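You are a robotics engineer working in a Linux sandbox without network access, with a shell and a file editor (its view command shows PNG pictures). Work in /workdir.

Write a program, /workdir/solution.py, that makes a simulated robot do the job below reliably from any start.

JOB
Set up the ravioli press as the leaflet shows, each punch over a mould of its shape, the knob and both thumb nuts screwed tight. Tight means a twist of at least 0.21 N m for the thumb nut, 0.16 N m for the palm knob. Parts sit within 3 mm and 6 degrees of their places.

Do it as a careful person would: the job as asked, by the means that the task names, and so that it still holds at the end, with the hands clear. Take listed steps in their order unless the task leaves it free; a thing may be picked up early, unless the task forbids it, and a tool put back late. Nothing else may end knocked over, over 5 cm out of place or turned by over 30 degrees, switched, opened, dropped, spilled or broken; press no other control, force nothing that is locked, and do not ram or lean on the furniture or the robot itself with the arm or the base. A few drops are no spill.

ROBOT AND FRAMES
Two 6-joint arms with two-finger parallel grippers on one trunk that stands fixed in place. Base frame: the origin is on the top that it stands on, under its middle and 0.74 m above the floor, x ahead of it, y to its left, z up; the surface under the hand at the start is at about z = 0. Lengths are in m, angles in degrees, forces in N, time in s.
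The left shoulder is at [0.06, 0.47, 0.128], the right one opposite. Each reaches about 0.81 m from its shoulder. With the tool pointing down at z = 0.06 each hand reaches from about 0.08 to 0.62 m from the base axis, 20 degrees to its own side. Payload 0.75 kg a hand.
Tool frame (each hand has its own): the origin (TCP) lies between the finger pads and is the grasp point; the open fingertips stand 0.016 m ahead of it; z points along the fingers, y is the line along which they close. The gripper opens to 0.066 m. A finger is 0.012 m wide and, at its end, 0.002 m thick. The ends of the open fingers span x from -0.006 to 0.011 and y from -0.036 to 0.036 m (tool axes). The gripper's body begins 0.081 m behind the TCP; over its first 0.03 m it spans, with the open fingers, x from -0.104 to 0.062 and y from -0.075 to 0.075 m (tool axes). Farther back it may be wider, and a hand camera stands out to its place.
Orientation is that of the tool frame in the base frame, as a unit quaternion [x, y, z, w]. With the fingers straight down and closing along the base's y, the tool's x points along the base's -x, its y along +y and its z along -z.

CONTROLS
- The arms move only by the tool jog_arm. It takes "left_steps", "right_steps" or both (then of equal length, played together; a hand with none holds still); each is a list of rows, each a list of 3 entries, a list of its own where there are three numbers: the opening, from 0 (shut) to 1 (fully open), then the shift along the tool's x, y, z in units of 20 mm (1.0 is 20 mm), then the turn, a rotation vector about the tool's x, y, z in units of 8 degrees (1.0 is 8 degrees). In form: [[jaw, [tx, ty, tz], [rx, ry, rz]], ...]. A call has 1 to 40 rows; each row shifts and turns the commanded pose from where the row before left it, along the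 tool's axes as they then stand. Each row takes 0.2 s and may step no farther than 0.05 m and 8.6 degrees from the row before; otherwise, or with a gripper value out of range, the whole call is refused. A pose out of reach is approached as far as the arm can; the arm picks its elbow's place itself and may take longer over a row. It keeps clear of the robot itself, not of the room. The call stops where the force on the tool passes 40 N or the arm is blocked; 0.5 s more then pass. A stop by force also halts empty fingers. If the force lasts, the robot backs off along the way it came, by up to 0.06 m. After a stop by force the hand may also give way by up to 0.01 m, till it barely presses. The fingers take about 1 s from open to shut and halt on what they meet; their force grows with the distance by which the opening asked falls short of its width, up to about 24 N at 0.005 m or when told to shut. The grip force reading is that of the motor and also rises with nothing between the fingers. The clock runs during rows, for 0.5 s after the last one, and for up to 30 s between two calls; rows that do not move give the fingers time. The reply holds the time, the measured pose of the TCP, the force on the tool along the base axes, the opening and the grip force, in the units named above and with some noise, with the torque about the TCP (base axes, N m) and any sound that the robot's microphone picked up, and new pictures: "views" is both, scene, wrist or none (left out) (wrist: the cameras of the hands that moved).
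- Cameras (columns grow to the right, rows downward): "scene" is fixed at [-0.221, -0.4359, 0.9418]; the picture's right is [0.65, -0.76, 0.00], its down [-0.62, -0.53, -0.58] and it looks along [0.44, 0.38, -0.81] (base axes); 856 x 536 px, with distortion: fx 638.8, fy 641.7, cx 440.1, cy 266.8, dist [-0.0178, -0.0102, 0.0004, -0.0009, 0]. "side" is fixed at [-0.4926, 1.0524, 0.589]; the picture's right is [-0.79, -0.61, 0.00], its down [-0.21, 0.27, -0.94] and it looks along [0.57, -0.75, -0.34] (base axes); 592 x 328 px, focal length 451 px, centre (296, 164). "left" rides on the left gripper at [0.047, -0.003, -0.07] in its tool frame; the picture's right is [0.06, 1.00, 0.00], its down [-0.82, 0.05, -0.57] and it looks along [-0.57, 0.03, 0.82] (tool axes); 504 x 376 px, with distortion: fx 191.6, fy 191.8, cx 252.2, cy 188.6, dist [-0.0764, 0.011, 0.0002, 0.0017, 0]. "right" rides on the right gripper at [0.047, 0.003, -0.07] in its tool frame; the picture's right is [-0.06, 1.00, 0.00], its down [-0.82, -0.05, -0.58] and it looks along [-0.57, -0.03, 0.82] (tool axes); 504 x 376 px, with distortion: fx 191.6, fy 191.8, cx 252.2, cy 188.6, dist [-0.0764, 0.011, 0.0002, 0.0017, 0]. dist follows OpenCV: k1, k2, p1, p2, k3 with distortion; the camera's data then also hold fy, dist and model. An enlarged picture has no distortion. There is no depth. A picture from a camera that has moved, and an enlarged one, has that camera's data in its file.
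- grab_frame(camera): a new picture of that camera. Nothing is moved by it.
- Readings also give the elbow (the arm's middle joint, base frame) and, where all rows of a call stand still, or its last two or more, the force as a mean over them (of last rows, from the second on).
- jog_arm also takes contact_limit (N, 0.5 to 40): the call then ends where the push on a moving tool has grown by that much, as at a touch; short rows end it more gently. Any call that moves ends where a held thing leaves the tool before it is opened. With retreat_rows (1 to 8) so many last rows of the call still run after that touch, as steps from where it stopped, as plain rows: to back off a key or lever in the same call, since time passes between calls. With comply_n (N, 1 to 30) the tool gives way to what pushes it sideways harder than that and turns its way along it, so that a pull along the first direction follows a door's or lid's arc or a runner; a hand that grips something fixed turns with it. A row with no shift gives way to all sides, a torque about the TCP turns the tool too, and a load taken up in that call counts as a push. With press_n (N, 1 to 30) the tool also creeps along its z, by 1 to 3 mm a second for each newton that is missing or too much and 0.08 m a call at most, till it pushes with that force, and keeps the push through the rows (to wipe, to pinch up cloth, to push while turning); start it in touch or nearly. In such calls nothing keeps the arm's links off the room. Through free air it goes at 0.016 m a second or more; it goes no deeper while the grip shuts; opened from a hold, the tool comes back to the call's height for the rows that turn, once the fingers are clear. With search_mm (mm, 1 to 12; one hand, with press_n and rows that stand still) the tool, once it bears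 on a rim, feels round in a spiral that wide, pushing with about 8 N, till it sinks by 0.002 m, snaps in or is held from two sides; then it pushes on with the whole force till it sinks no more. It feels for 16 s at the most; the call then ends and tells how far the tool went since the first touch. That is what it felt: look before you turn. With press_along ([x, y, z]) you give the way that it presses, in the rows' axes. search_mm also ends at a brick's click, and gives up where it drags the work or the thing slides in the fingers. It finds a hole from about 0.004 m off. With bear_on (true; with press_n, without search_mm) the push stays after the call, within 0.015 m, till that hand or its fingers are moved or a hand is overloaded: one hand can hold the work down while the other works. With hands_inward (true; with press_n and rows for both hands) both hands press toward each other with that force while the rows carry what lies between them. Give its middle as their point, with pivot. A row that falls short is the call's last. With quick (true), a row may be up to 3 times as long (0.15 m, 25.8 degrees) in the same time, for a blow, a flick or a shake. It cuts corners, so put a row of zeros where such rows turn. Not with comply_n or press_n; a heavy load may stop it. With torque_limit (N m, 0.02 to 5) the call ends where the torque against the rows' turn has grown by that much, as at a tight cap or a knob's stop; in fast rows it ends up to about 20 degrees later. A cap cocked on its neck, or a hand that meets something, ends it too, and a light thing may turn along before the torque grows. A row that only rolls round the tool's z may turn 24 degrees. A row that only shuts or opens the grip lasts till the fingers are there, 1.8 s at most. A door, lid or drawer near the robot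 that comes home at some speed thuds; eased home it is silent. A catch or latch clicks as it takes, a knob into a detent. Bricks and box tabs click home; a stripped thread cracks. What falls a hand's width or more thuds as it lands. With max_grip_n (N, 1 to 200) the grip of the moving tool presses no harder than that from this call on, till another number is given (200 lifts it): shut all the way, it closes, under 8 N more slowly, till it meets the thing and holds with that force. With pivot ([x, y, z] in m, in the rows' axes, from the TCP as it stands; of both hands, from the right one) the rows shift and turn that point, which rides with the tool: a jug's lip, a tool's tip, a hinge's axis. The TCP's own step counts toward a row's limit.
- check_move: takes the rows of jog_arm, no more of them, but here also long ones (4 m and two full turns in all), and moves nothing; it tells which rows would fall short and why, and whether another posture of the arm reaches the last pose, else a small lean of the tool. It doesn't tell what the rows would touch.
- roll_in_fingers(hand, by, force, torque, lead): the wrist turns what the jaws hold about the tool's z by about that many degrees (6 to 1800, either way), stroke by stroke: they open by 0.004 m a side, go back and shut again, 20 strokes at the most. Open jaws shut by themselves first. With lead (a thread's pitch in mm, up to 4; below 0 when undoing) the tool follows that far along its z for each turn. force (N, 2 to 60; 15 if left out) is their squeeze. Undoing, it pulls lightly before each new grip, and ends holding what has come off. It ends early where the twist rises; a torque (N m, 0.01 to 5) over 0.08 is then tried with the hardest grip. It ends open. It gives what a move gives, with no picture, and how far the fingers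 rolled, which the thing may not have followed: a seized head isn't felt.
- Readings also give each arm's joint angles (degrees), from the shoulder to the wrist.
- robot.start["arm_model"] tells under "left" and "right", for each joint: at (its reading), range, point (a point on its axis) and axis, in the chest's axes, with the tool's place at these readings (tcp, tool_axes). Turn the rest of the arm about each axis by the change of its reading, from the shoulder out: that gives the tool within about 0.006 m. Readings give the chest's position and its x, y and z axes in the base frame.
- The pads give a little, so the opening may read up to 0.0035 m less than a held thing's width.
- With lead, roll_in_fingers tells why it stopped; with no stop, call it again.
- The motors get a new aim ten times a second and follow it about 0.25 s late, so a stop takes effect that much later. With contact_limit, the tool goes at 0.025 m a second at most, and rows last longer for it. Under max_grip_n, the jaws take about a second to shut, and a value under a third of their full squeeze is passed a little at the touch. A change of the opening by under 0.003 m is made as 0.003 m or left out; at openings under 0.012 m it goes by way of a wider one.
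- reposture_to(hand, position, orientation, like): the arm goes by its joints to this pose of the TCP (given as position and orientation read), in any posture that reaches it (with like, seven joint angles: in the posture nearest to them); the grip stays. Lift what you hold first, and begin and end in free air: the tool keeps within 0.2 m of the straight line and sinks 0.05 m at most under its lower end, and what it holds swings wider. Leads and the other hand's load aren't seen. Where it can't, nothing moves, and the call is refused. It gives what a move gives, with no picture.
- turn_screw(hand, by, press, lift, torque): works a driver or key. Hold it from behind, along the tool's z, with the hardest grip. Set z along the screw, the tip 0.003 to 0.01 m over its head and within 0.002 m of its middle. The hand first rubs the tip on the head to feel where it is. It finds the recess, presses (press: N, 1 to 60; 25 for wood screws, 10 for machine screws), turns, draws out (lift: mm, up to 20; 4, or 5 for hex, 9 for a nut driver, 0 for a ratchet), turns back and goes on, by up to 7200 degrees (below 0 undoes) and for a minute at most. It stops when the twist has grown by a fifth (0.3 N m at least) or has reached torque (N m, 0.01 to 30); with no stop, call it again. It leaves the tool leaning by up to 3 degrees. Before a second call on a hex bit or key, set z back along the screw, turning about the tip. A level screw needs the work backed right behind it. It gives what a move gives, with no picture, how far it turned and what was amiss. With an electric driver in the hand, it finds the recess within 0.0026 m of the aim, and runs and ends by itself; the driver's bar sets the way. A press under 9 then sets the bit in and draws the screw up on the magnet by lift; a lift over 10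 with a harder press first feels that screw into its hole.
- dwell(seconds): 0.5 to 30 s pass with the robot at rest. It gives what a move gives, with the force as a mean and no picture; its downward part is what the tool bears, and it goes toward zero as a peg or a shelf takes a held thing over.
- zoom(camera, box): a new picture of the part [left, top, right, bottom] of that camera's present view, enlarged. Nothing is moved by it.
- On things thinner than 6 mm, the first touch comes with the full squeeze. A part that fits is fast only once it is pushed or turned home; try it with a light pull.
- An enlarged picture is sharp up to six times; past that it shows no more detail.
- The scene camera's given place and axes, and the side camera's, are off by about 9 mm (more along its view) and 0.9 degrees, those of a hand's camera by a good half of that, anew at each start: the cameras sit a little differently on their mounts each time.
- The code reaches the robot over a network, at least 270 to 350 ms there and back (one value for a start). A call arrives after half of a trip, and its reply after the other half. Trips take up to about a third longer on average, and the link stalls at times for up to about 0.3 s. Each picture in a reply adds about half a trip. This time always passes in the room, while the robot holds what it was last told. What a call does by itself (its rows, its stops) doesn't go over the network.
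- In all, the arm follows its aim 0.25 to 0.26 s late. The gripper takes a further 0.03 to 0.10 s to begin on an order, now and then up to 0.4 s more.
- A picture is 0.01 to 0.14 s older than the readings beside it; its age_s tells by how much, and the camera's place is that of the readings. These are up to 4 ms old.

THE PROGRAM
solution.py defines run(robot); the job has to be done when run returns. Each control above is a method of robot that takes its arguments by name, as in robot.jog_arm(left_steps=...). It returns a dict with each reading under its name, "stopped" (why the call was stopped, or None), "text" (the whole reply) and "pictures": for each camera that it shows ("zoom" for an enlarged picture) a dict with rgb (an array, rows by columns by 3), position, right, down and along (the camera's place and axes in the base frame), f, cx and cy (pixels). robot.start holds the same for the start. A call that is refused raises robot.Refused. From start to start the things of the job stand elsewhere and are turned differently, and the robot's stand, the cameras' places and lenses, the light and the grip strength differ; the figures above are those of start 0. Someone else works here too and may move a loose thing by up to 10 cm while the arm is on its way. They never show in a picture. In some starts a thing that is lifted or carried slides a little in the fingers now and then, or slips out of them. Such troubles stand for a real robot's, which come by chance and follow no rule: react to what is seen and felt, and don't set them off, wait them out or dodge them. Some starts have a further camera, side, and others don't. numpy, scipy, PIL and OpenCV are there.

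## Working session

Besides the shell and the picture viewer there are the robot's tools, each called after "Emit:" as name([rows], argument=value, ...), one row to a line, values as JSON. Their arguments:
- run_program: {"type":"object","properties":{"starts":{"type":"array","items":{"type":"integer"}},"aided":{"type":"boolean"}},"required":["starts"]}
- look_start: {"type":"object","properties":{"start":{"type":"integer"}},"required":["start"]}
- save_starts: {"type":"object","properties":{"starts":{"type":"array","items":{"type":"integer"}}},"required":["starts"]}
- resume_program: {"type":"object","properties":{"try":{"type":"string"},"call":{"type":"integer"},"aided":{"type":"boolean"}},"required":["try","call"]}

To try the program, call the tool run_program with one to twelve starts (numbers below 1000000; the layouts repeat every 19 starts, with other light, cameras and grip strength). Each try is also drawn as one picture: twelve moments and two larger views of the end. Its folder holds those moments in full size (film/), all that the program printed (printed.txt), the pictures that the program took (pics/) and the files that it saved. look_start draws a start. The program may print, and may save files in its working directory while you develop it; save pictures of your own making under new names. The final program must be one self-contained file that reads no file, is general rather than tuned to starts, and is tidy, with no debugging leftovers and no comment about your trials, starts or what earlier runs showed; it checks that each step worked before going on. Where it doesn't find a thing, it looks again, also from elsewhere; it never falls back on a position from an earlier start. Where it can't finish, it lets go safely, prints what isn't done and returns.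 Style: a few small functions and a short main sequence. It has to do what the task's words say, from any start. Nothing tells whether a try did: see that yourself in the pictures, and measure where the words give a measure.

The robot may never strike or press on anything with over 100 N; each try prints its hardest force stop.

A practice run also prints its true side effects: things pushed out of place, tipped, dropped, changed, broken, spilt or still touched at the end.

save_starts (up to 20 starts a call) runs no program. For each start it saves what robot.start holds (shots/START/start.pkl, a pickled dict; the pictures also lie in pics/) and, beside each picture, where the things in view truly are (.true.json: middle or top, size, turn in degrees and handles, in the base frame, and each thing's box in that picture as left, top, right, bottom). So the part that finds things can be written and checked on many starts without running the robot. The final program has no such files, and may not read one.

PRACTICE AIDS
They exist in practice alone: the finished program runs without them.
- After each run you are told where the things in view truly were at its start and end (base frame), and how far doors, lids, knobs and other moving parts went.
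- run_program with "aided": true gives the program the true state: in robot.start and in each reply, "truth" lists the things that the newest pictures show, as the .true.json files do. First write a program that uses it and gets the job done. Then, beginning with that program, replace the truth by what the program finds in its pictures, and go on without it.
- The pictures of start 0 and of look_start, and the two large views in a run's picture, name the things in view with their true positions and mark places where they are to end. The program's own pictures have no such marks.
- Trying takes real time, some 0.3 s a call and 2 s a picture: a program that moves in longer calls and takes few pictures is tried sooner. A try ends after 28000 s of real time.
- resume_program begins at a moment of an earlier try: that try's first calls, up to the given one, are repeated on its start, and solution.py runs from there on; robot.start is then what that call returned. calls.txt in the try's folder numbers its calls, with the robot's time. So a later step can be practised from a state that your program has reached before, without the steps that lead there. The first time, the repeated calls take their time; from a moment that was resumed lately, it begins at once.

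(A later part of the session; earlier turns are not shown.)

```bash
cd /workdir && wc -l src/p*.py && cat src/p1*.py src/p2*.py src/p3*.py
```

```text
  114 src/p1_geometry.py
  137 src/p2_things.py
  165 src/p3_vision.py
  214 src/p4_arm.py
  145 src/p5_bench.py
  187 src/p6_handling.py
  158 src/p7_job.py
 1120 total
"""Sets up the ravioli press, guided by the two hand cameras.

Lengths are in mm and angles in degrees. A pose is a 4 x 4 matrix in the base frame.
"""
from collections import Counter, namedtuple
from contextlib import suppress
from dataclasses import dataclass
from functools import cached_property
from itertools import product

import cv2
import numpy as np
from numpy.linalg import inv, norm
from scipy.optimize import least_squares
from scipy.spatial.transform import Rotation
import sys; sys.path.insert(0, '/workdir/dev'); import dbg  #D


class Setback(Exception):
    """A step did not work out."""


# ---------------------------------------------------------------- geometry

def motion(twist):
    """The pose for a rotation vector and a shift, given as six numbers."""
    pose = np.eye(4)
    pose[:3, :3] = cv2.Rodrigues(np.radians(np.array(twist[:3], float)))[0]
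    pose[:3, 3] = twist[3:]
    return pose


def twist_of(pose):
    return np.r_[Rotation.from_matrix(pose[:3, :3]).as_rotvec(degrees=True), pose[:3, 3]]


def at(x=0, y=0, z=0):
    return motion((0, 0, 0, x, y, z))


def turn(x=0, y=0, z=0):
    return motion((x, y, z, 0, 0, 0))


def apply(pose, points):
    return np.asarray(points) @ pose[:3, :3].T + pose[:3, 3]


def tilt_of(pose):
    return np.degrees(np.arccos(np.clip(pose[2, 2], -1, 1)))


class Block:
    """An upright prism with rounded corners whose sides are drawn in by `insets` at its `levels`.

    A block with a single level stands for the rim of a hole.
    """

    def __init__(self, half, corner, levels, insets=0, middle=(0, 0)):
        self.core, self.corner, self.middle = np.ones(2) * half - corner, corner, middle
        self.levels, self.insets = levels, np.ones(len(levels)) * insets
        self.solid = len(levels) > 1
        points, normals = [], []
        for angle in range(0, 360, 45 if self.core.any() else 9):
            normal = turn(z=angle)[:2, 0].round(9)
            along = normal[::-1] * (-1, 1) * self.core * (angle % 90 == 0)
            count = 1 if not along.any() else 10 if norm(along) < 35 else 30
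            for share in np.linspace(-1, 1, count + 2)[1:-1]:
                points.append(middle + np.sign(normal) * self.core + normal * corner + share * along)
                normals.append(normal)
        normals = np.array(normals)
        self.rings = np.array([np.c_[points - normals * inset, np.full(len(points), z)]
                               for z, inset in zip(levels, self.insets)])
        self.tangents = np.c_[-normals[:, 1], normals[:, 0], np.zeros(len(points))]
        slopes = np.degrees(np.arctan2(np.diff(self.insets), np.diff(levels)))
        self.sharp = np.diff(np.r_[-90, slopes, 90])[:, None] > 40

    def shifted(self, x, y, z):
        return Block(self.core + self.corner, self.corner, np.add(self.levels, z), self.insets,
                     np.add(self.middle, (x, y)))

    def distance(self, points):
        """Roughly how far the points lie outside the block (negative inside)."""
        x, y = (abs(points[..., axis] - self.middle[axis]) - self.core[axis] for axis in (0, 1))
        z = points[..., 2]
        aside = (np.hypot(np.maximum(x, 0), np.maximum(y, 0)) + np.minimum(np.maximum(x, y), 0)
                 - self.corner + np.interp(z, self.levels, self.insets))
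        return np.maximum(aside, np.maximum(self.levels[0] - z, z - self.levels[-1]))

    def edges(self, eye):
        """Points on the creases and outlines that face the eye, and the edges' directions there."""
        ups = np.diff(self.rings, axis=0)
        facing = (np.cross(self.tangents, ups) * (eye - self.rings[:-1])).sum(2)
        front = np.vstack([eye[2] < self.rings[0, :, 2], facing > 0, eye[2] > self.rings[-1, :, 2]])
        level, spot = np.nonzero(np.where(self.sharp, front[:-1] | front[1:], front[:-1] ^ front[1:]))
        outline = np.zeros(facing.shape, bool)
        for beside in np.roll(facing, 1, axis=1), np.roll(facing, -1, axis=1):
            bend = self.tangents[:, :2].all(1) if self.core.any() else abs(facing) < abs(beside)
            outline |= (facing * beside < 0) & bend & (ups[..., 2] > 2)
        shares = np.linspace(.1, .9, 4 if self.levels[-1] - self.levels[0] < 30 else 16)
        sides = [(self.rings[:-1] + share * ups)[outline] for share in shares]
        return (np.vstack([self.rings[level, spot], *sides]),
                np.vstack([self.tangents[spot], *[ups[outline]] * len(shares)]))

    def hides(self, points, eye):
        rays = eye - points
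        heights = np.linspace(self.levels[0] + .4, self.levels[-1] - .4, 10)
        share = (heights - points[:, 2:]) / rays[:, 2:]
        inside = self.distance(points[:, None] + share[..., None] * rays[:, None]) < -.3
        return (inside & (share > 0) & (share < 1)).any(1)


def disc(radius, levels, insets=0, middle=(0, 0)):
    return Block(radius, radius, levels, insets, middle)
# ---------------------------------------------------------------- the things on the bench

# symmetry: the turn after which it looks the same (0 if round); tilts: the ways it can lie;
# pinch: how high the fingertips take it; width: how thick it is there.
Kind = namedtuple('Kind', 'name colour symmetry tilts pinch width blocks')

ROUND_ROW = [(31, y) for y in (-62, 0, 62)]
SQUARE_ROW = [(-31, y) for y in (-62, 0, 62)]
POSTS = [(0, -113), (0, 113)]

PRESS = Kind('press', 'red', 360, [0], None, None, [
    Block((67, 134), 3, (8, 22)), Block((67.8, 135.1), 3, (0, 8)),
    *[disc(22.3, [22], middle=place) for place in ROUND_ROW],
    *[Block(21.35, .5, [22], middle=place) for place in SQUARE_ROW],
    *[disc(6, (22, 94, 101), (0, 0, 2), place) for place in POSTS],
    *[disc(3.9, (101, 115.5), middle=place) for place in POSTS]])
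ROUND_MOULD = Kind('round mould', 'gold', 0, [0, 90, 180], 12, 44, [
    disc(22.15, (0, 2.5, 19, 20), (2, 0, 0, 1)), disc(15.6, [20])])
SQUARE_MOULD = Kind('square mould', 'gold', 90, [0, 90, 180], 12, 42, [
    Block(21.15, 2, (0, 2.5, 19, 20), (2, 0, 0, 1)), Block(14.9, 4, [20])])
SPRING = Kind('spring', 'wire', 0, [0, 90], 40, 19, [disc(9.5, (0, 50)), disc(7, [50])])
CARRIER = Kind('carrier', 'blue', 360, [0], 16, 8, [
    Block((56, 128), 6, (0, 9.7)), Block((3.8, 69.6), .5, (9.7, 20.2)),
    *[disc(14.2, [9.7], middle=place) for place in ROUND_ROW],
    *[Block(13.3, .5, [9.7], middle=place) for place in SQUARE_ROW],
    *[disc(12, (9.7, 22), middle=place) for place in POSTS],
    *[disc(6.2, [22], middle=place) for place in POSTS]])
ROUND_PUNCH = Kind('round punch', 'white', 0, [0, 74, 180], 33, 38, [
    disc(19, (26.7, 38)), disc(13.9, (0, 6.4, 26.7), (4.5, 0, 0))])
SQUARE_PUNCH = Kind('square punch', 'white', 90, [0, 74, 180], 33, 36, [
    Block(18, 2, (26.7, 38)), Block(12.8, 2, (0, 6.4, 26.7), (4.5, 0, 0))])
PLATE = Kind('top plate', 'steel', 180, [0], 13, 27.5, [
    Block((52, 128), 8, (0, 5)), disc(13.7, (5, 24)), disc(4.5, (24, 37)),
    *[disc(6.3, [5], middle=place) for place in POSTS]])
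NUT = Kind('thumb nut', 'black', 0, [0, 90], 7, 28.6, [disc(14.35, (0, 16)), disc(4.3, [16])])
KNOB = Kind('knob', 'black', 0, [0, 90, 180], 25, 44, [
    disc(22, (19.2, 31.3, 37.5), (0, 0, 6)), disc(14, (0, 19.2))])
RACK = Kind('rack', 'grey', 180, [0], None, None, [Block((60.3, 92.3), 4, (0, 28))])
TRAY = Kind('tray', 'red', 90, [0], None, None, [Block(92, 10, (0, 25))])


@dataclass(eq=False)
class Thing:
    kind: Kind
    pose: np.ndarray
    score: float = 1

    @cached_property
    def hulls(self):
        return [apply(self.pose, np.vstack(block.rings)) for block in self.kind.blocks if block.solid]

    @cached_property
    def points(self):
        return np.vstack(self.hulls)

    @cached_property
    def bounds(self):
        return np.array([self.points.min(0), self.points.max(0)])

    @cached_property
    def centre(self):
        return self.bounds.mean(0)

    @cached_property
    def radius(self):
        return norm(self.points - self.centre, axis=1).max()

    def moved(self, by):
        return Thing(self.kind, by @ self.pose, self.score)

    def distance(self, points):
        points = apply(inv(self.pose), points)
        return np.min([block.distance(points) for block in self.kind.blocks if block.solid], axis=0)

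    def hides(self, points, eye):
        points, eye = apply(inv(self.pose), points), apply(inv(self.pose), eye)
        return np.any([block.hides(points, eye) for block in self.kind.blocks if block.solid], axis=0)

    def edges(self, eye):
        """Points on the edges that the eye sees, and the edges' directions there."""
        edges = [block.edges(apply(inv(self.pose), eye)) for block in self.kind.blocks]
        points, directions = map(np.vstack, zip(*edges))
        points, directions = apply(self.pose, points), directions @ self.pose[:3, :3].T
        seen = ~self.hides(points, eye)
        return points[seen], directions[seen]


def lying(kind, x, y, yaw, tilt=0):
    """The thing as it would rest on the bench with its centre over (x, y)."""
    thing = Thing(kind, turn(y=tilt))
    rest = at(-thing.centre[0], 0, -thing.points[:, 2].min()) @ thing.pose
    return Thing(kind, at(x, y) @ turn(z=yaw) @ rest)


def fixture(pose, *blocks):
    """Something to keep clear of."""
    return Thing(Kind('fixture', None, 360, [], None, None, blocks), pose)


def fixtures(press):
    """The robot's own mast and feet, and the press's lugs and the leaflet leaning behind it."""
    return [fixture(turn(y=-16), disc(30, (0, 700))),
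            fixture(at(), disc(55, (0, 40, 100), (0, 0, 15))),
            *[fixture(at(60, y), disc(112, (0, 8)), disc(75, (8, 160))) for y in (-470, 470)],
            fixture(press.pose, Block((12, 158), 1, (0, 6))),
            fixture(press.pose @ at(153) @ turn(y=30), Block((100, 215), 1, (0, 300), middle=(100, 0)))]


def frustum(first, second, count):
    """A lattice of points between two rectangles, each given as (x0, x1, y0, y1, z)."""
    return np.array([(x, y, z) for x0, x1, y0, y1, z in np.linspace(first, second, count[2])
                     for x, y in product(np.linspace(x0, x1, count[0]), np.linspace(y0, y1, count[1]))])


OPEN = 66
FINGER = np.vstack([frustum((-1.5, 8.5, 0, 2, 16), (-22, 24, 2, 21, -36), (3, 2, 10)),
                    frustum((-25, 25, 3, 22, -44), (-25, 25, 3, 22, -72), (5, 2, 3))])
PALM = np.vstack([frustum((-25, 25, -75, 75, -81), (-25, 25, -75, 75, -115), (4, 11, 2)),
                  frustum((-100, -50, -24, 24, -95), (-108, -50, -24, 24, -150), (4, 4, 2)),
                  frustum((40, 66, -14, 14, -66), (40, 66, -14, 14, -95), (3, 3, 2)),
                  frustum((-35, 35, -35, 35, -150), (-35, 35, -35, 35, -230), (2, 2, 3))])


def fingers(width):
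    return [(FINGER + (0, width / 2, 0)) * (1, side, 1) for side in (1, -1)]


def hand_points(width):
    return np.vstack([*fingers(min(width, OPEN)), PALM])


def gaps(points, things):
    """How far each point is from the bench and from the nearest of the things (up to 40)."""
    low, high = points.min(0) - 40, points.max(0) + 40
    return np.min([np.minimum(points[:, 2], 40)] + [
        thing.distance(points) for thing in things
        if (thing.bounds[0] < high).all() and (thing.bounds[1] > low).all()], axis=0)
# ---------------------------------------------------------------- seeing

class View:
    """An enlarged picture of a hand camera, with the pose that the camera truly had."""

    def __init__(self, picture, pose, covers):
        self.args = picture, pose, covers; dbg.keep(self)  #D
        self.rgb = picture['rgb'].astype(np.float32)
        self.lab = cv2.GaussianBlur(cv2.cvtColor(self.rgb / 255, cv2.COLOR_RGB2Lab), (0, 0), .7)
        self.focal, self.centre = picture['f'], np.array([picture['cx'], picture['cy']])
        self.pose, self.eye = pose, pose[:3, 3]
        self.blind = np.ones(self.rgb.shape[:2], np.float32)
        self.blind[3:-3, 3:-3] = 0
        self.ignore(covers)

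    def project(self, points):
        local = (points - self.eye) @ self.pose[:3, :3]
        return local[..., :2] / np.maximum(local[..., 2:], 5) * self.focal + self.centre

    def ground(self, pixel, z):
        ray = self.pose[:3, :3] @ np.r_[(pixel - self.centre) / self.focal, 1]
        return self.eye + ray * (z - self.eye[2]) / ray[2]

    def outline(self, hulls):
        mask = np.zeros_like(self.blind)
        for hull in hulls:
            fill(mask, self.project(hull))
        return mask

    def ignore(self, hulls, but=()):
        margin = np.ones((2 * round(self.focal / 80) + 1,) * 2)
        spared = cv2.dilate(self.outline(but), margin, iterations=2)
        self.blind = np.maximum(self.blind, cv2.dilate(self.outline(hulls), margin) - spared)

    def nearest_edges(self, pixels, normals, reach):
        """How far along each normal the picture has an edge, and how clear it is (0 to 1)."""
        steps = np.arange(-reach - 1, reach + 1.01, .5)
        line = pixels[:, None] + steps[:, None] * normals[:, None]
        profile = sum(sample(self.lab, line + normals[:, None, ::-1] * (aside, -aside))
                      for aside in (-1.5, 0, 1.5)) / 3
        slope = norm(profile[:, 2:] - profile[:, :-2], axis=2)
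        before, here, after, steps = slope[:, :-2], slope[:, 1:-1], slope[:, 2:], steps[2:-2]
        merit = (here >= before) * (here > after) * np.sqrt(here) * np.exp(-(steps / reach) ** 2)
        best = np.arange(len(merit)), merit.argmax(1)
        between = (before - after)[best] / 4 / np.minimum((before - 2 * here + after)[best], -1e-6)
        found = merit[best] > 0
        return steps[best[1]] + between * found, np.clip(here[best] / 3 - .3, 0, 1) * found


def fill(mask, pixels):
    cv2.fillConvexPoly(mask, cv2.convexHull(pixels.astype(np.int32)), 1)


def sample(image, pixels):
    pixels = np.array(pixels - .5, np.float32, ndmin=3)
    return cv2.remap(image, pixels, None, cv2.INTER_LINEAR, borderMode=cv2.BORDER_REPLICATE)


def fit(view, thing, doubt, reaches=(10, 7, 5, 3, 2, 2), behind=None):
    """Moves a thing, within the doubt about its pose, until its edges lie on the picture's.

    Its score is then the share of its edges that were found.
    """
    doubt, pivot, moved = np.array(doubt, float), at(*thing.centre), np.zeros(6)
    if thing.kind is SPRING:  # a coil has too many edges to tell its tilt and height by
        doubt[[0, 1, 5]] = .01
    nudges = [pivot @ motion(twist) @ inv(pivot) for twist in np.diag(doubt) / 1000]
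    fitted = thing
    for reach in reaches:
        points, directions = fitted.edges(view.eye)
        pixels = view.project(points)
        normals = (view.project(points + directions / 100) - pixels)[:, ::-1] * (1, -1)
        normals /= norm(normals, axis=1)[:, None] + 1e-12
        offsets, weights = view.nearest_edges(pixels, normals, reach)
        seen = sample(view.blind, pixels)[0] == 0
        if behind:
            seen &= ~behind.hides(points, view.eye)
        effect = 1000 * np.array([((view.project(apply(nudge, points)) - pixels) * normals).sum(1)
                                  for nudge in nudges])
        misses = offsets
        for scale in np.maximum(reach / 2 * .7 ** np.arange(8), max(.4, reach / 8)):
            weighted = effect * seen * weights / (1 + (misses / scale) ** 2) ** 2
            step = np.linalg.solve(weighted @ effect.T + np.eye(6), weighted @ offsets - moved)
            misses = offsets - step @ effect
        moved += step
        score = (seen & (weights > .3) & (abs(misses) < 1)).sum() / max(seen.sum(), .4 * len(seen))
        fitted = Thing(thing.kind, pivot @ motion(moved * doubt) @ inv(pivot) @ thing.pose, score)
    return fitted


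def votes_for(view, colour):
    """+1 where the picture has the colour, judged against the bench's wood, -1 where not."""
    levels = np.log(cv2.GaussianBlur(view.rgb, (0, 0), 1) + 8)
    red, green, blue = np.moveaxis(levels, 2, 0)
    wood = (abs(red - green - .22) < .15) & (abs(green - blue - .27) < .17) & (green > 4.4)
    wood = np.median(levels[wood], axis=0) if wood.mean() > .03 else np.log([203, 166, 130])
    red, green, blue = np.moveaxis(levels - wood, 2, 0)
    neutral = (blue - red - np.clip(green, -.5, .3) / 2 > .16) & (blue - red < .9)
    grain = (int(4 * view.focal / view.eye[2]) | 1,) * 2
    masks = {'red': (red + blue - 2 * green > .33) & (red - green > .1),
             'gold': blue - green - .3 * green < -.15,
             'blue': blue - red > .85,
             'white': neutral & (green > -.2),
             'steel': neutral,
             'wire': neutral | (cv2.blur(abs(green - cv2.blur(green, grain)), grain) > .09),
             'grey': neutral & (green < .1),
             'black': neutral & (green < -.3)}
    return (2 * masks[colour].astype(np.float32) - 1) * (1 - view.blind)


def guesses(view, votes, kind, pixel):
    """For each way to lie, the pose near a pixel in which the outline covers most votes."""
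    for tilt in kind.tilts:
        first = lying(kind, 0, 0, 0, tilt)
        middle, half = view.ground(pixel, first.centre[2]), 40 if first.radius > 50 else 20
        cell = 1.3 * first.radius / half
        grid = middle + cell * np.mgrid[-2 * half:2 * half, -2 * half:2 * half, :1].T[0]
        patch, rated = sample(votes, view.project(grid)), []
        for yaw in range(0, 360 if tilt % 180 else max(kind.symmetry, 1), 4 if half > 20 else 12):
            thing = Thing(kind, at(*middle[:2]) @ turn(z=yaw) @ first.pose)
            shape = np.zeros((2 * half, 2 * half), np.float32)
            for rays in (hull - view.eye for hull in thing.hulls):
                cast = (view.eye - middle) + rays * (middle - view.eye)[2] / rays[:, 2:]
                fill(shape, cast[:, :2] / cell + half + .5)
            shape -= .5 * (cv2.dilate(shape, np.ones((5, 5))) - shape)
            _, cover, _, corner = cv2.minMaxLoc(cv2.matchTemplate(patch, shape, cv2.TM_CCORR))
            rated.append((cover, yaw, at(*np.subtract(corner, half) * cell) @ thing.pose))
        yield Thing(kind, max(rated)[2])
        if kind.symmetry == 360:
            yield Thing(kind, max(rated)[2] @ turn(z=180))


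def agreement(view, votes, thing):
    """The share of a thing's outline that has its colour, less that of a band round it."""
    inside = view.outline(thing.hulls)
    whole = cv2.contourArea(cv2.convexHull(view.project(thing.points).astype(np.float32)))
    band = cv2.dilate(inside, np.ones((int(whole ** .5 / 3) | 1,) * 2)) - inside
    return ((inside * (votes > 0)).sum() / max((inside * abs(votes)).sum(), .7 * min(whole, inside.size / 6))
            - .6 * (band * (votes > 0)).sum() / ((band * abs(votes)).sum() + 1))


def candidates(view, kind, where):
    """Poses in which a thing of this kind may lie, rated by edges and colour."""
    votes = votes_for(view, kind.colour)
    size = lying(kind, 0, 0, 0).radius * view.focal / view.eye[2]
    density = cv2.GaussianBlur(np.maximum(votes, 0), (0, 0), size / 4)
    while density.max() > .4:
        pixel = np.array(cv2.minMaxLoc(density)[3])
        cv2.circle(density, pixel, int(size * 1.2), 0, -1)
        for thing in guesses(view, votes, kind, pixel) if where(view.ground(pixel, 10)) else ():
            if agreement(view, votes, thing) > .25:
                thing = fit(view, thing, (2, 2, 6, 10, 10, 1), (8, 5, 3, 2, 2))
                thing.score *= agreement(view, votes, thing) * (.8 if tilt_of(thing.pose) > 135 else 1)
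                yield thing


def recognise(views, kinds, where):
    """The things that best explain the pictures."""
    rated = [(thing, view) for view in views for kind in kinds for thing in candidates(view, kind, where)]
    found = []
    for thing, view in sorted(rated, key=lambda pair: -pair[0].score):
        explained = view.outline([hull for other in found for hull in other.hulls])
        if thing.score > .3 and explained[view.outline(thing.hulls) > 0].mean() < .4:
            found.append(thing)
    return found
```

```bash
cd /workdir && cat src/p4*.py src/p5*.py
```

```text
# ---------------------------------------------------------------- the arms

UPPER_ARM, FOREARM, HAND = 305.85, 300, 199.75
REACH = 601
DOWN = turn(y=180)
PINCH = np.array([3, 0, 12])  # in the tool: where the fingertips hold a thing
GAZE = np.array([-.2, 0, .98])  # in the tool: the middle of what the camera sees past the fingers


def forward(joints):
    """The tool's pose from the shoulder."""
    waist, shoulder, elbow, forearm, wrist, roll = joints
    return (turn(z=waist) @ turn(y=shoulder) @ at(z=UPPER_ARM) @ turn(y=elbow) @ at(z=FOREARM)
            @ turn(z=forearm) @ turn(y=wrist) @ turn(z=roll) @ at(z=HAND))


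def inverse(pose):
    """The joint angles for a pose from the shoulder, or for the nearest one in reach."""
    x, y, z = pose[:3, 3] - HAND * pose[:3, 2]
    span = np.clip(norm((x, y, z)), 50, REACH)
    elbow = np.arccos((span ** 2 - UPPER_ARM ** 2 - FOREARM ** 2) / (2 * UPPER_ARM * FOREARM))
    shoulder = (np.arctan2(np.hypot(x, y), z)
                - np.arctan2(FOREARM * np.sin(elbow), UPPER_ARM + FOREARM * np.cos(elbow)))
    waist, shoulder, elbow = np.degrees([np.arctan2(y, x), shoulder, elbow])
    rest = turn(y=-shoulder - elbow) @ turn(z=-waist) @ pose
    return np.r_[waist, shoulder, elbow, np.degrees(np.arctan2(rest[1, 2], rest[0, 2])),
                 tilt_of(rest), np.degrees(np.arctan2(rest[2, 1], -rest[2, 0]))]


def row(start, end, width):
    step = twist_of(inv(start) @ end).round(7)
    return [width / OPEN, list(step[3:] / 20), list(step[:3] / 8)]


def lead(joints, ways):
    """How far the motors' aim must lead joints that turn these ways, for weight and friction."""
    reach = norm(forward(joints)[:2, 3])
    return ways * (.05, .15 + reach / 700, .3, 0, .08, 0) + (0, 1.1 - reach / 300, 0, 0, 0, 0)


def upright_line(pose, rise):
    """Poses straight up from a pose, in steps that are short at first."""
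    return [at(z=z ** 1.5) @ pose for z in np.linspace(0, rise ** (2 / 3), int(np.ceil(rise ** (2 / 3) / 3)) + 1)]


def camera_pose(picture):
    axes = Rotation.from_matrix(np.array([picture['right'], picture['down'], picture['along']]).T)
    return motion(np.r_[axes.as_rotvec(degrees=True), np.array(picture['position']) * 1000])


class Arm:
    """One arm. `joints` and `aim` are as its motors read them; poses are as they truly are."""

    def __init__(self, robot, hand):
        self.robot, self.hand = robot, hand
        self.side = 1 if hand == 'left' else -1
        self.shoulder = at(60, 470 * self.side, 128)
        self.errors = np.zeros(12)  # of the six joints and of the camera's pose
        self.sightings = []
        self.note(robot.start)
        self.lens = robot.start['pictures'][hand]
        self.mount = inv(self.reading) @ camera_pose(self.lens)
        self.aim, self.opening = self.joints, OPEN
        self.ways, self.bias = np.zeros(6), np.zeros(6)  # how the joints last turned; their further lead
        self.load = self.source = None  # the thing in the hand, posed in the tool's frame; where it lay

    def note(self, reply):
        self.reply = reply
        self.reading = motion(np.r_[Rotation.from_quat(reply[self.hand + '_orientation']).as_rotvec(degrees=True),
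                                    np.array(reply[self.hand + '_position']) * 1000])
        self.joints = inverse(inv(self.shoulder) @ self.reading)
        self.width = reply[self.hand + '_gripper_width'] * 1000
        self.torque = -self.reading[:3, 2] @ reply[self.hand + '_wrist_torque']

    def pose_at(self, joints):
        return self.shoulder @ forward(joints + self.errors[:6])

    def joints_for(self, pose):
        return inverse(inv(self.shoulder) @ pose) - self.errors[:6]

    def camera(self, joints):
        return self.pose_at(joints) @ self.mount @ motion(self.errors[6:])

    @property
    def pose(self):
        return self.pose_at(self.joints)

    def ease(self, pose):
        """By how many degrees the joints stay within their working range (negative: they don't)."""
        joints = self.joints_for(pose)
        return min(np.r_[joints - (-140, -60, 16, -100, 12, -165), (140, 80, 160, 100, 120, 165) - joints])

    def allows(self, pose):
        """Whether the robot lets the hand come this near to the arm's own foot, and a little nearer."""
        inward = (self.shoulder - pose)[:2, 3]
        if norm(inward) > 270:
            return True
        way = [*np.linspace(self.aim, self.joints_for(at(z=80) @ pose), 4),
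               self.joints_for(at(*6 * inward / norm(inward)) @ pose)]
        rows = [row(forward(a), forward(b), OPEN) for a, b in zip(way, way[1:])]
        return 'every row is in reach' in self.robot.check_move(**{self.hand + '_steps': rows})['text']

    def play(self, path, rest=0, **options):
        """Takes the aim through a list of joint angles."""
        poses = [forward(self.aim)]
        for joints in path:
            count, most = 1, 8.3 if (joints - self.aim)[:5].any() else 23.5
            while True:
                leg = [forward(between) for between in np.linspace(self.aim, joints, count + 1)]
                steps = np.array([twist_of(inv(a) @ b) for a, b in zip(leg, leg[1:])])
                excess = max(norm(steps[:, :3], axis=1).max() / most, norm(steps[:, 3:], axis=1).max() / 35)
                if excess <= 1:
                    break
                count = int(count * excess) + 1
            poses, self.aim = poses + leg[1:], joints
        poses += poses[-1:] * rest
        rows = [row(a, b, self.opening) for a, b in zip(poses, poses[1:])]
        for first in range(0, len(rows), 40):
            self.note(self.robot.jog_arm(**{self.hand + '_steps': rows[first:first + 40]}, **options))
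            dbg.raw(self, len(rows))  #D
            if self.reply['stopped'] or 'is now the measured one' in self.reply['text']:
                self.aim, self.ways, self.bias = self.joints, np.zeros(6), np.zeros(6)
                raise Setback(self.reply['stopped'] or 'the arm fell short')

    def grip(self, width):
        self.opening = min(width, OPEN)
        self.play([], rest=2)

    def roll(self, by, rows=1, **options):
        self.play(np.linspace(self.aim, self.aim + (0, 0, 0, 0, 0, by), rows + 1)[1:], **options)

    def follow(self, path):
        """Takes the joints through a list of angles. A slight roll to and fro at the end lets them creep home."""
        aims = [self.aim]
        for before, joints in zip([self.joints, *path], path):
            self.ways = np.where(abs(joints - before) > .15, np.sign(joints - before), self.ways)
            aims.append(joints + lead(joints, self.ways) + self.bias)
        last = aims[-2] - aims[-1]
        slowing = [aims[-1] + last * share * min(1, 25 / (norm(last) + .01)) for share in (.4, .1)]
        self.play(aims[1:-1] + slowing + [aims[-1] + (0, 0, 0, 0, 0, 1.2), aims[-1]], rest=1)

    def rise(self, by):
        self.follow([self.joints_for(pose) for pose in upright_line(self.pose, by)[1:]])

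    def relax(self):
        """Ceases to push on whatever the tool touches."""
        self.ways = np.zeros(6)
        self.play([self.joints + lead(self.joints, self.ways) + self.bias])

    def nudge(self, pose, point=PINCH):
        """A short move. The shoulder sticks, so the tool tips a little about a point if that spares it."""
        surprise = self.aim - self.joints - lead(self.joints, self.ways) - self.bias
        self.bias = np.clip(self.bias + surprise * (.8, 1, .6, .5, .5, .5), -4, 4)
        joints, pivot = self.joints_for(pose), at(*apply(pose, point)) @ turn(z=self.joints[0])
        tipped = self.joints_for(pivot @ turn(y=-1) @ inv(pivot) @ pose) - joints
        short = self.joints[1] - joints[1]
        self.follow([joints + tipped * short / tipped[1] if abs(short) < abs(tipped[1]) else joints])

    def sink(self, pose, point):
        """Goes straight down to a pose, pushing lightly where it sticks. Returns how far it stayed short."""
        bias, goal, push = self.bias, apply(pose, point)[2], 0
        short = apply(self.pose, point)[2] - goal
        while short > 1 and push < 18:
            due = max(short - 10, -1)
            self.nudge(at(z=due) @ pose, point)
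            short = apply(self.pose, point)[2] - goal
            push = max(0, push + short - due - .5)
            dbg.log('   sink', due, push, apply(self.pose, point) - apply(pose, point), twist_of(self.pose @ inv(pose))[:3], self.reply[self.hand + '_ft_force'][2])  #D
        self.bias = bias
        self.relax()
        return short

    def settle(self, pose, tolerance, point=PINCH):
        """In free air, nudges the tool until a point of it is where the pose puts it."""
        miss = np.zeros(3)
        for attempt in range(14):
            before, miss = miss, apply(self.pose, point) - apply(pose, point)
            dbg.log('   settle', attempt, miss, twist_of(self.pose @ inv(pose))[:3], self.bias, self.ways[1:3])  #D
            askew = twist_of(inv(pose) @ self.pose)[:3]
            if max(norm(miss * (1, 1, .5)) / tolerance, norm(askew * (1, 1, 2.5)) / 1.5) < 1 + (attempt / 10) ** 2:
                return
            swinging = miss @ before < -.5 * before @ before
            self.nudge(at(*miss * .4 * swinging) @ pose, point)
        raise Setback('the hand did not get to its place')

    def look(self, points, margin=15):
        """An enlarged picture that takes in the points and a margin round them."""
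        local = apply(inv(self.camera(self.joints)), points)
        local = (local[:, None] + [(margin, margin, 0), (-margin, -margin, 0)]).reshape(-1, 3)
        slopes = np.clip(local[:, :2] / np.maximum(local[:, 2:], 5), -1.5, 1.5)
        slopes /= 1 - self.lens['dist'][0] * (slopes ** 2).sum(1, keepdims=True)
        size = np.array(self.lens['rgb'].shape[1::-1])
        pixels = np.clip(slopes * self.lens['f'] + size / 2, 0, size)
        half = size / 2 * max(*np.ptp(pixels, axis=0) / size, 1 / 5)
        middle = np.clip((pixels.min(0) + pixels.max(0)) / 2, half, size - half)
        box = np.r_[middle - half, middle + half].round().astype(int).tolist()
        picture = self.robot.zoom(camera=self.hand, box=box)['pictures']['zoom']
        self.joints = inverse(inv(self.shoulder) @ camera_pose(picture) @ inv(self.mount))
        return View(picture, self.camera(self.joints),
                    [apply(self.pose, finger) for finger in fingers(self.width)])

    def upright(self, point, in_tool, yaw=0, lean=0):
        """The most upright pose in reach that brings a point of the tool to a point in the room."""
        x, y, _ = point - self.shoulder[:3, 3]
        for lean in range(lean, 70):
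            pose = (at(*point) @ turn(z=np.degrees(np.arctan2(y, x))) @ turn(y=-lean) @ turn(z=yaw)
                    @ DOWN @ inv(at(*in_tool)))
            if self.ease(pose) > 5:
                break
        return pose

    def viewpoint(self, point, distance, yaw=0, lean=0):
        """A pose from which the camera sees the point past the fingers."""
        return self.upright(point, self.mount[:3, 3] + distance * GAZE, yaw, lean)
# ---------------------------------------------------------------- getting to know the bench

SEARCH_ORDER = [[TRAY], [CARRIER], [PLATE], [ROUND_MOULD, SQUARE_MOULD], [ROUND_PUNCH, SQUARE_PUNCH],
                [RACK], [NUT, KNOB, SPRING]]


class Bench:
    """The two arms and what is known of the things round them."""

    def __init__(self, robot, parts):
        self.wanted = Counter(kind.name for kind in [*parts, RACK, TRAY])
        self.arms = [Arm(robot, 'left'), Arm(robot, 'right')]
        self.press = Thing(PRESS, at(350))
        self.fixed, self.loose = [], []

    def others(self, *but):
        return [thing for thing in [self.press] + self.fixed + self.loose if thing not in but]

    def build_in(self, kind, place):
        self.wanted[kind.name] -= 1
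        blocks = self.press.kind.blocks + [block.shifted(*place) for block in kind.blocks]
        self.press = Thing(PRESS._replace(blocks=blocks), self.press.pose)

    def holds(self, point):
        return (abs(apply(inv(self.press.pose), point)[:2] - (-60, 10)) < (400, 570)).all()

    def travel(self, arm, pose):
        """Takes a hand to a pose, with the other hand out of its way."""
        other = self.arms[arm is self.arms[0]]
        if other.pose[1, 3] * other.side < 440:
            self.park(other)
        self.cross(arm, pose)

    def cross(self, arm, pose):
        """Takes a hand up, across and down to a pose, no higher than it must go."""
        points = np.vstack([hand_points(arm.width), *([arm.load.points] if arm.load else [])])
        for height in np.arange(np.clip(pose[2, 3], 90, 220), 340, 15):
            up, down = ([arm.joints_for(step) for step in upright_line(end, max(0, height - end[2, 3]))]
                        for end in (arm.pose, pose))
            way = [apply(arm.pose_at(joints), points) for joints in np.linspace(up[-1], down[-1], 24)]
            if all(step[:, 2].min() > 55 and gaps(step, self.others()).min() > 24 for step in way):
                break
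        dbg.log(' travel', arm.hand, height, pose[:3, 3], arm.joints_for(pose))  #D
        arm.follow(up[1:] + down[::-1])

    def park(self, arm):
        self.cross(arm, at(300, 500 * arm.side, 280) @ DOWN)

    def nearer(self, point):
        return self.arms[int(point[1] < 0)]

    def view(self, point, distance, margin, yaw=0):
        """A picture of what lies round a point."""
        arm = self.nearer(point)
        self.travel(arm, arm.viewpoint(point, distance, yaw))
        return arm.look([point], margin)


def calibrate(arms, press):
    """Fits both arms' errors and the press's place to all sightings of the press."""
    doubt = np.array([1.5, .25, .25, 3, 3, 3, .5, .5, .5, 5, 5, 7])
    marks = [(x, y, 22) for x, y in ROUND_ROW + SQUARE_ROW] + [(x, y, 60) for x, y in POSTS]

    def misfit(values):
        misses = [values[3:]]
        for arm, errors in zip(arms, values[3:].reshape(2, -1)):
            arm.errors = errors * doubt
            for joints, sighting in arm.sightings:
                due = apply(inv(arm.camera(joints)) @ at(*values[:2]) @ turn(z=values[2]), marks)
                seen = apply(sighting, marks)
                miss = 700 * (due / due[:, 2:] - seen / seen[:, 2:])[:, :2].ravel()
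                misses.append(miss / (1 + miss @ miss / 3) ** .25)
        return np.concatenate(misses)

    start = np.r_[twist_of(press.pose)[[3, 4, 2]], arms[0].errors / doubt, arms[1].errors / doubt]
    values = least_squares(misfit, start, method='lm', ftol=1e-4).x
    misfit(values)
    dbg.log('cal', values[:3], misfit(values)[24:].reshape(-1, 16).std(1))  #D
    return Thing(PRESS, at(*values[:2]) @ turn(z=values[2]))


def sight_press(view, expected):
    """The press as a picture shows it."""
    votes = votes_for(view, 'red')
    _, _, stats, centres = cv2.connectedComponentsWithStats((votes > 0).astype(np.uint8))
    starts = [guess for blob in np.argsort(-stats[1:, cv2.CC_STAT_AREA])[:2] + 1
              if stats[blob, cv2.CC_STAT_AREA] > 1500 for guess in guesses(view, votes, PRESS, centres[blob])]
    return max((fit(view, start, (4, 4, 4, 20, 20, 20), (14, 12, 10, 8, 6, 4, 3, 2, 2))
                for start in [expected, *starts]), key=lambda press: press.score)


def find_press(bench):
    """Finds the press; seeing it from many sides also tells where the hands truly are."""
    if dbg.RESUMED: return  #D
    press = bench.press
    for arm in bench.arms:
        for distance, yaw, lean in [(400, 50, 0), (290, 15, 0), (280, -120, 0), (280, -50, 10), (280, 120, 0),
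                                    (260, 55, 22), (400, 40, 36), (340, 70, 8), (300, -90, 16), (320, 30, 20)]:
            bench.travel(arm, arm.viewpoint(apply(press.pose, (0, 10 * arm.side, 22)), distance, yaw * arm.side, lean))
            view = arm.look(press.points, 15 if arm.sightings else 110)
            seen = sight_press(view, press)
            dbg.draw(view, [seen], 'cal')  #D
            if seen.score > .68:
                arm.sightings.append((arm.joints, inv(view.pose) @ seen.pose))
                press = calibrate(bench.arms, press)
            if len(arm.sightings) == 7:
                break
        if len(arm.sightings) < 4:
            raise Setback('the base of the press was not found')
    bench.press, bench.fixed = press, fixtures(press)


def identify(bench, views, where):
    """The loose things not yet known that the pictures show, at places for which `where` holds."""
    found, known = [], bench.others()
    for kinds in SEARCH_ORDER:
        for view in views:
            view.ignore([hull for thing in known if thing.score > .45 for hull in thing.hulls])
        known = []
        for thing in recognise(views, kinds, where):
            count = sum(other.kind is thing.kind for other in bench.loose + known)
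            if thing.score > .5 or count < bench.wanted[thing.kind.name]:
                known.append(thing)
        found += known
    for view in views: dbg.draw(view, found, 'survey')  #D
    dbg.log('found', *[f'{t.kind.name} {t.centre.round()} t{tilt_of(t.pose):.0f} {t.score:.2f};' for t in found])  #D
    return found


def survey(bench, shift=0):
    """Looks over the whole bench and notes what lies on it."""
    if dbg.RESUMED and dbg.RESUMED.pop(): return  #D
    stations = [(90, 140), (130, 290), (280, 420), (270, 140), (440, 150), (450, 420), (590, 360)]
    views = []
    for side, (x, y) in product((-1, 1), stations):
        point = np.array([x + shift, (y - shift) * side, 0])
        heading = np.degrees(np.arctan2(point[1] - 470 * side, point[0] - 60))
        views.append(bench.view(point, 350, 170, -heading))
    bench.loose = []
    bench.loose = identify(bench, views, bench.holds)
    for thing in [thing for thing in bench.loose if thing.score < .55]:
        view = bench.view(thing.centre, 150 + 2 * thing.radius, 50 + thing.radius, 3 * shift)
        bench.loose.remove(thing)
        closer = identify(bench, [view], lambda point: norm(point - thing.centre) < 45)
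        bench.loose += [other for other in closer if other.score > thing.score] or [thing]
```

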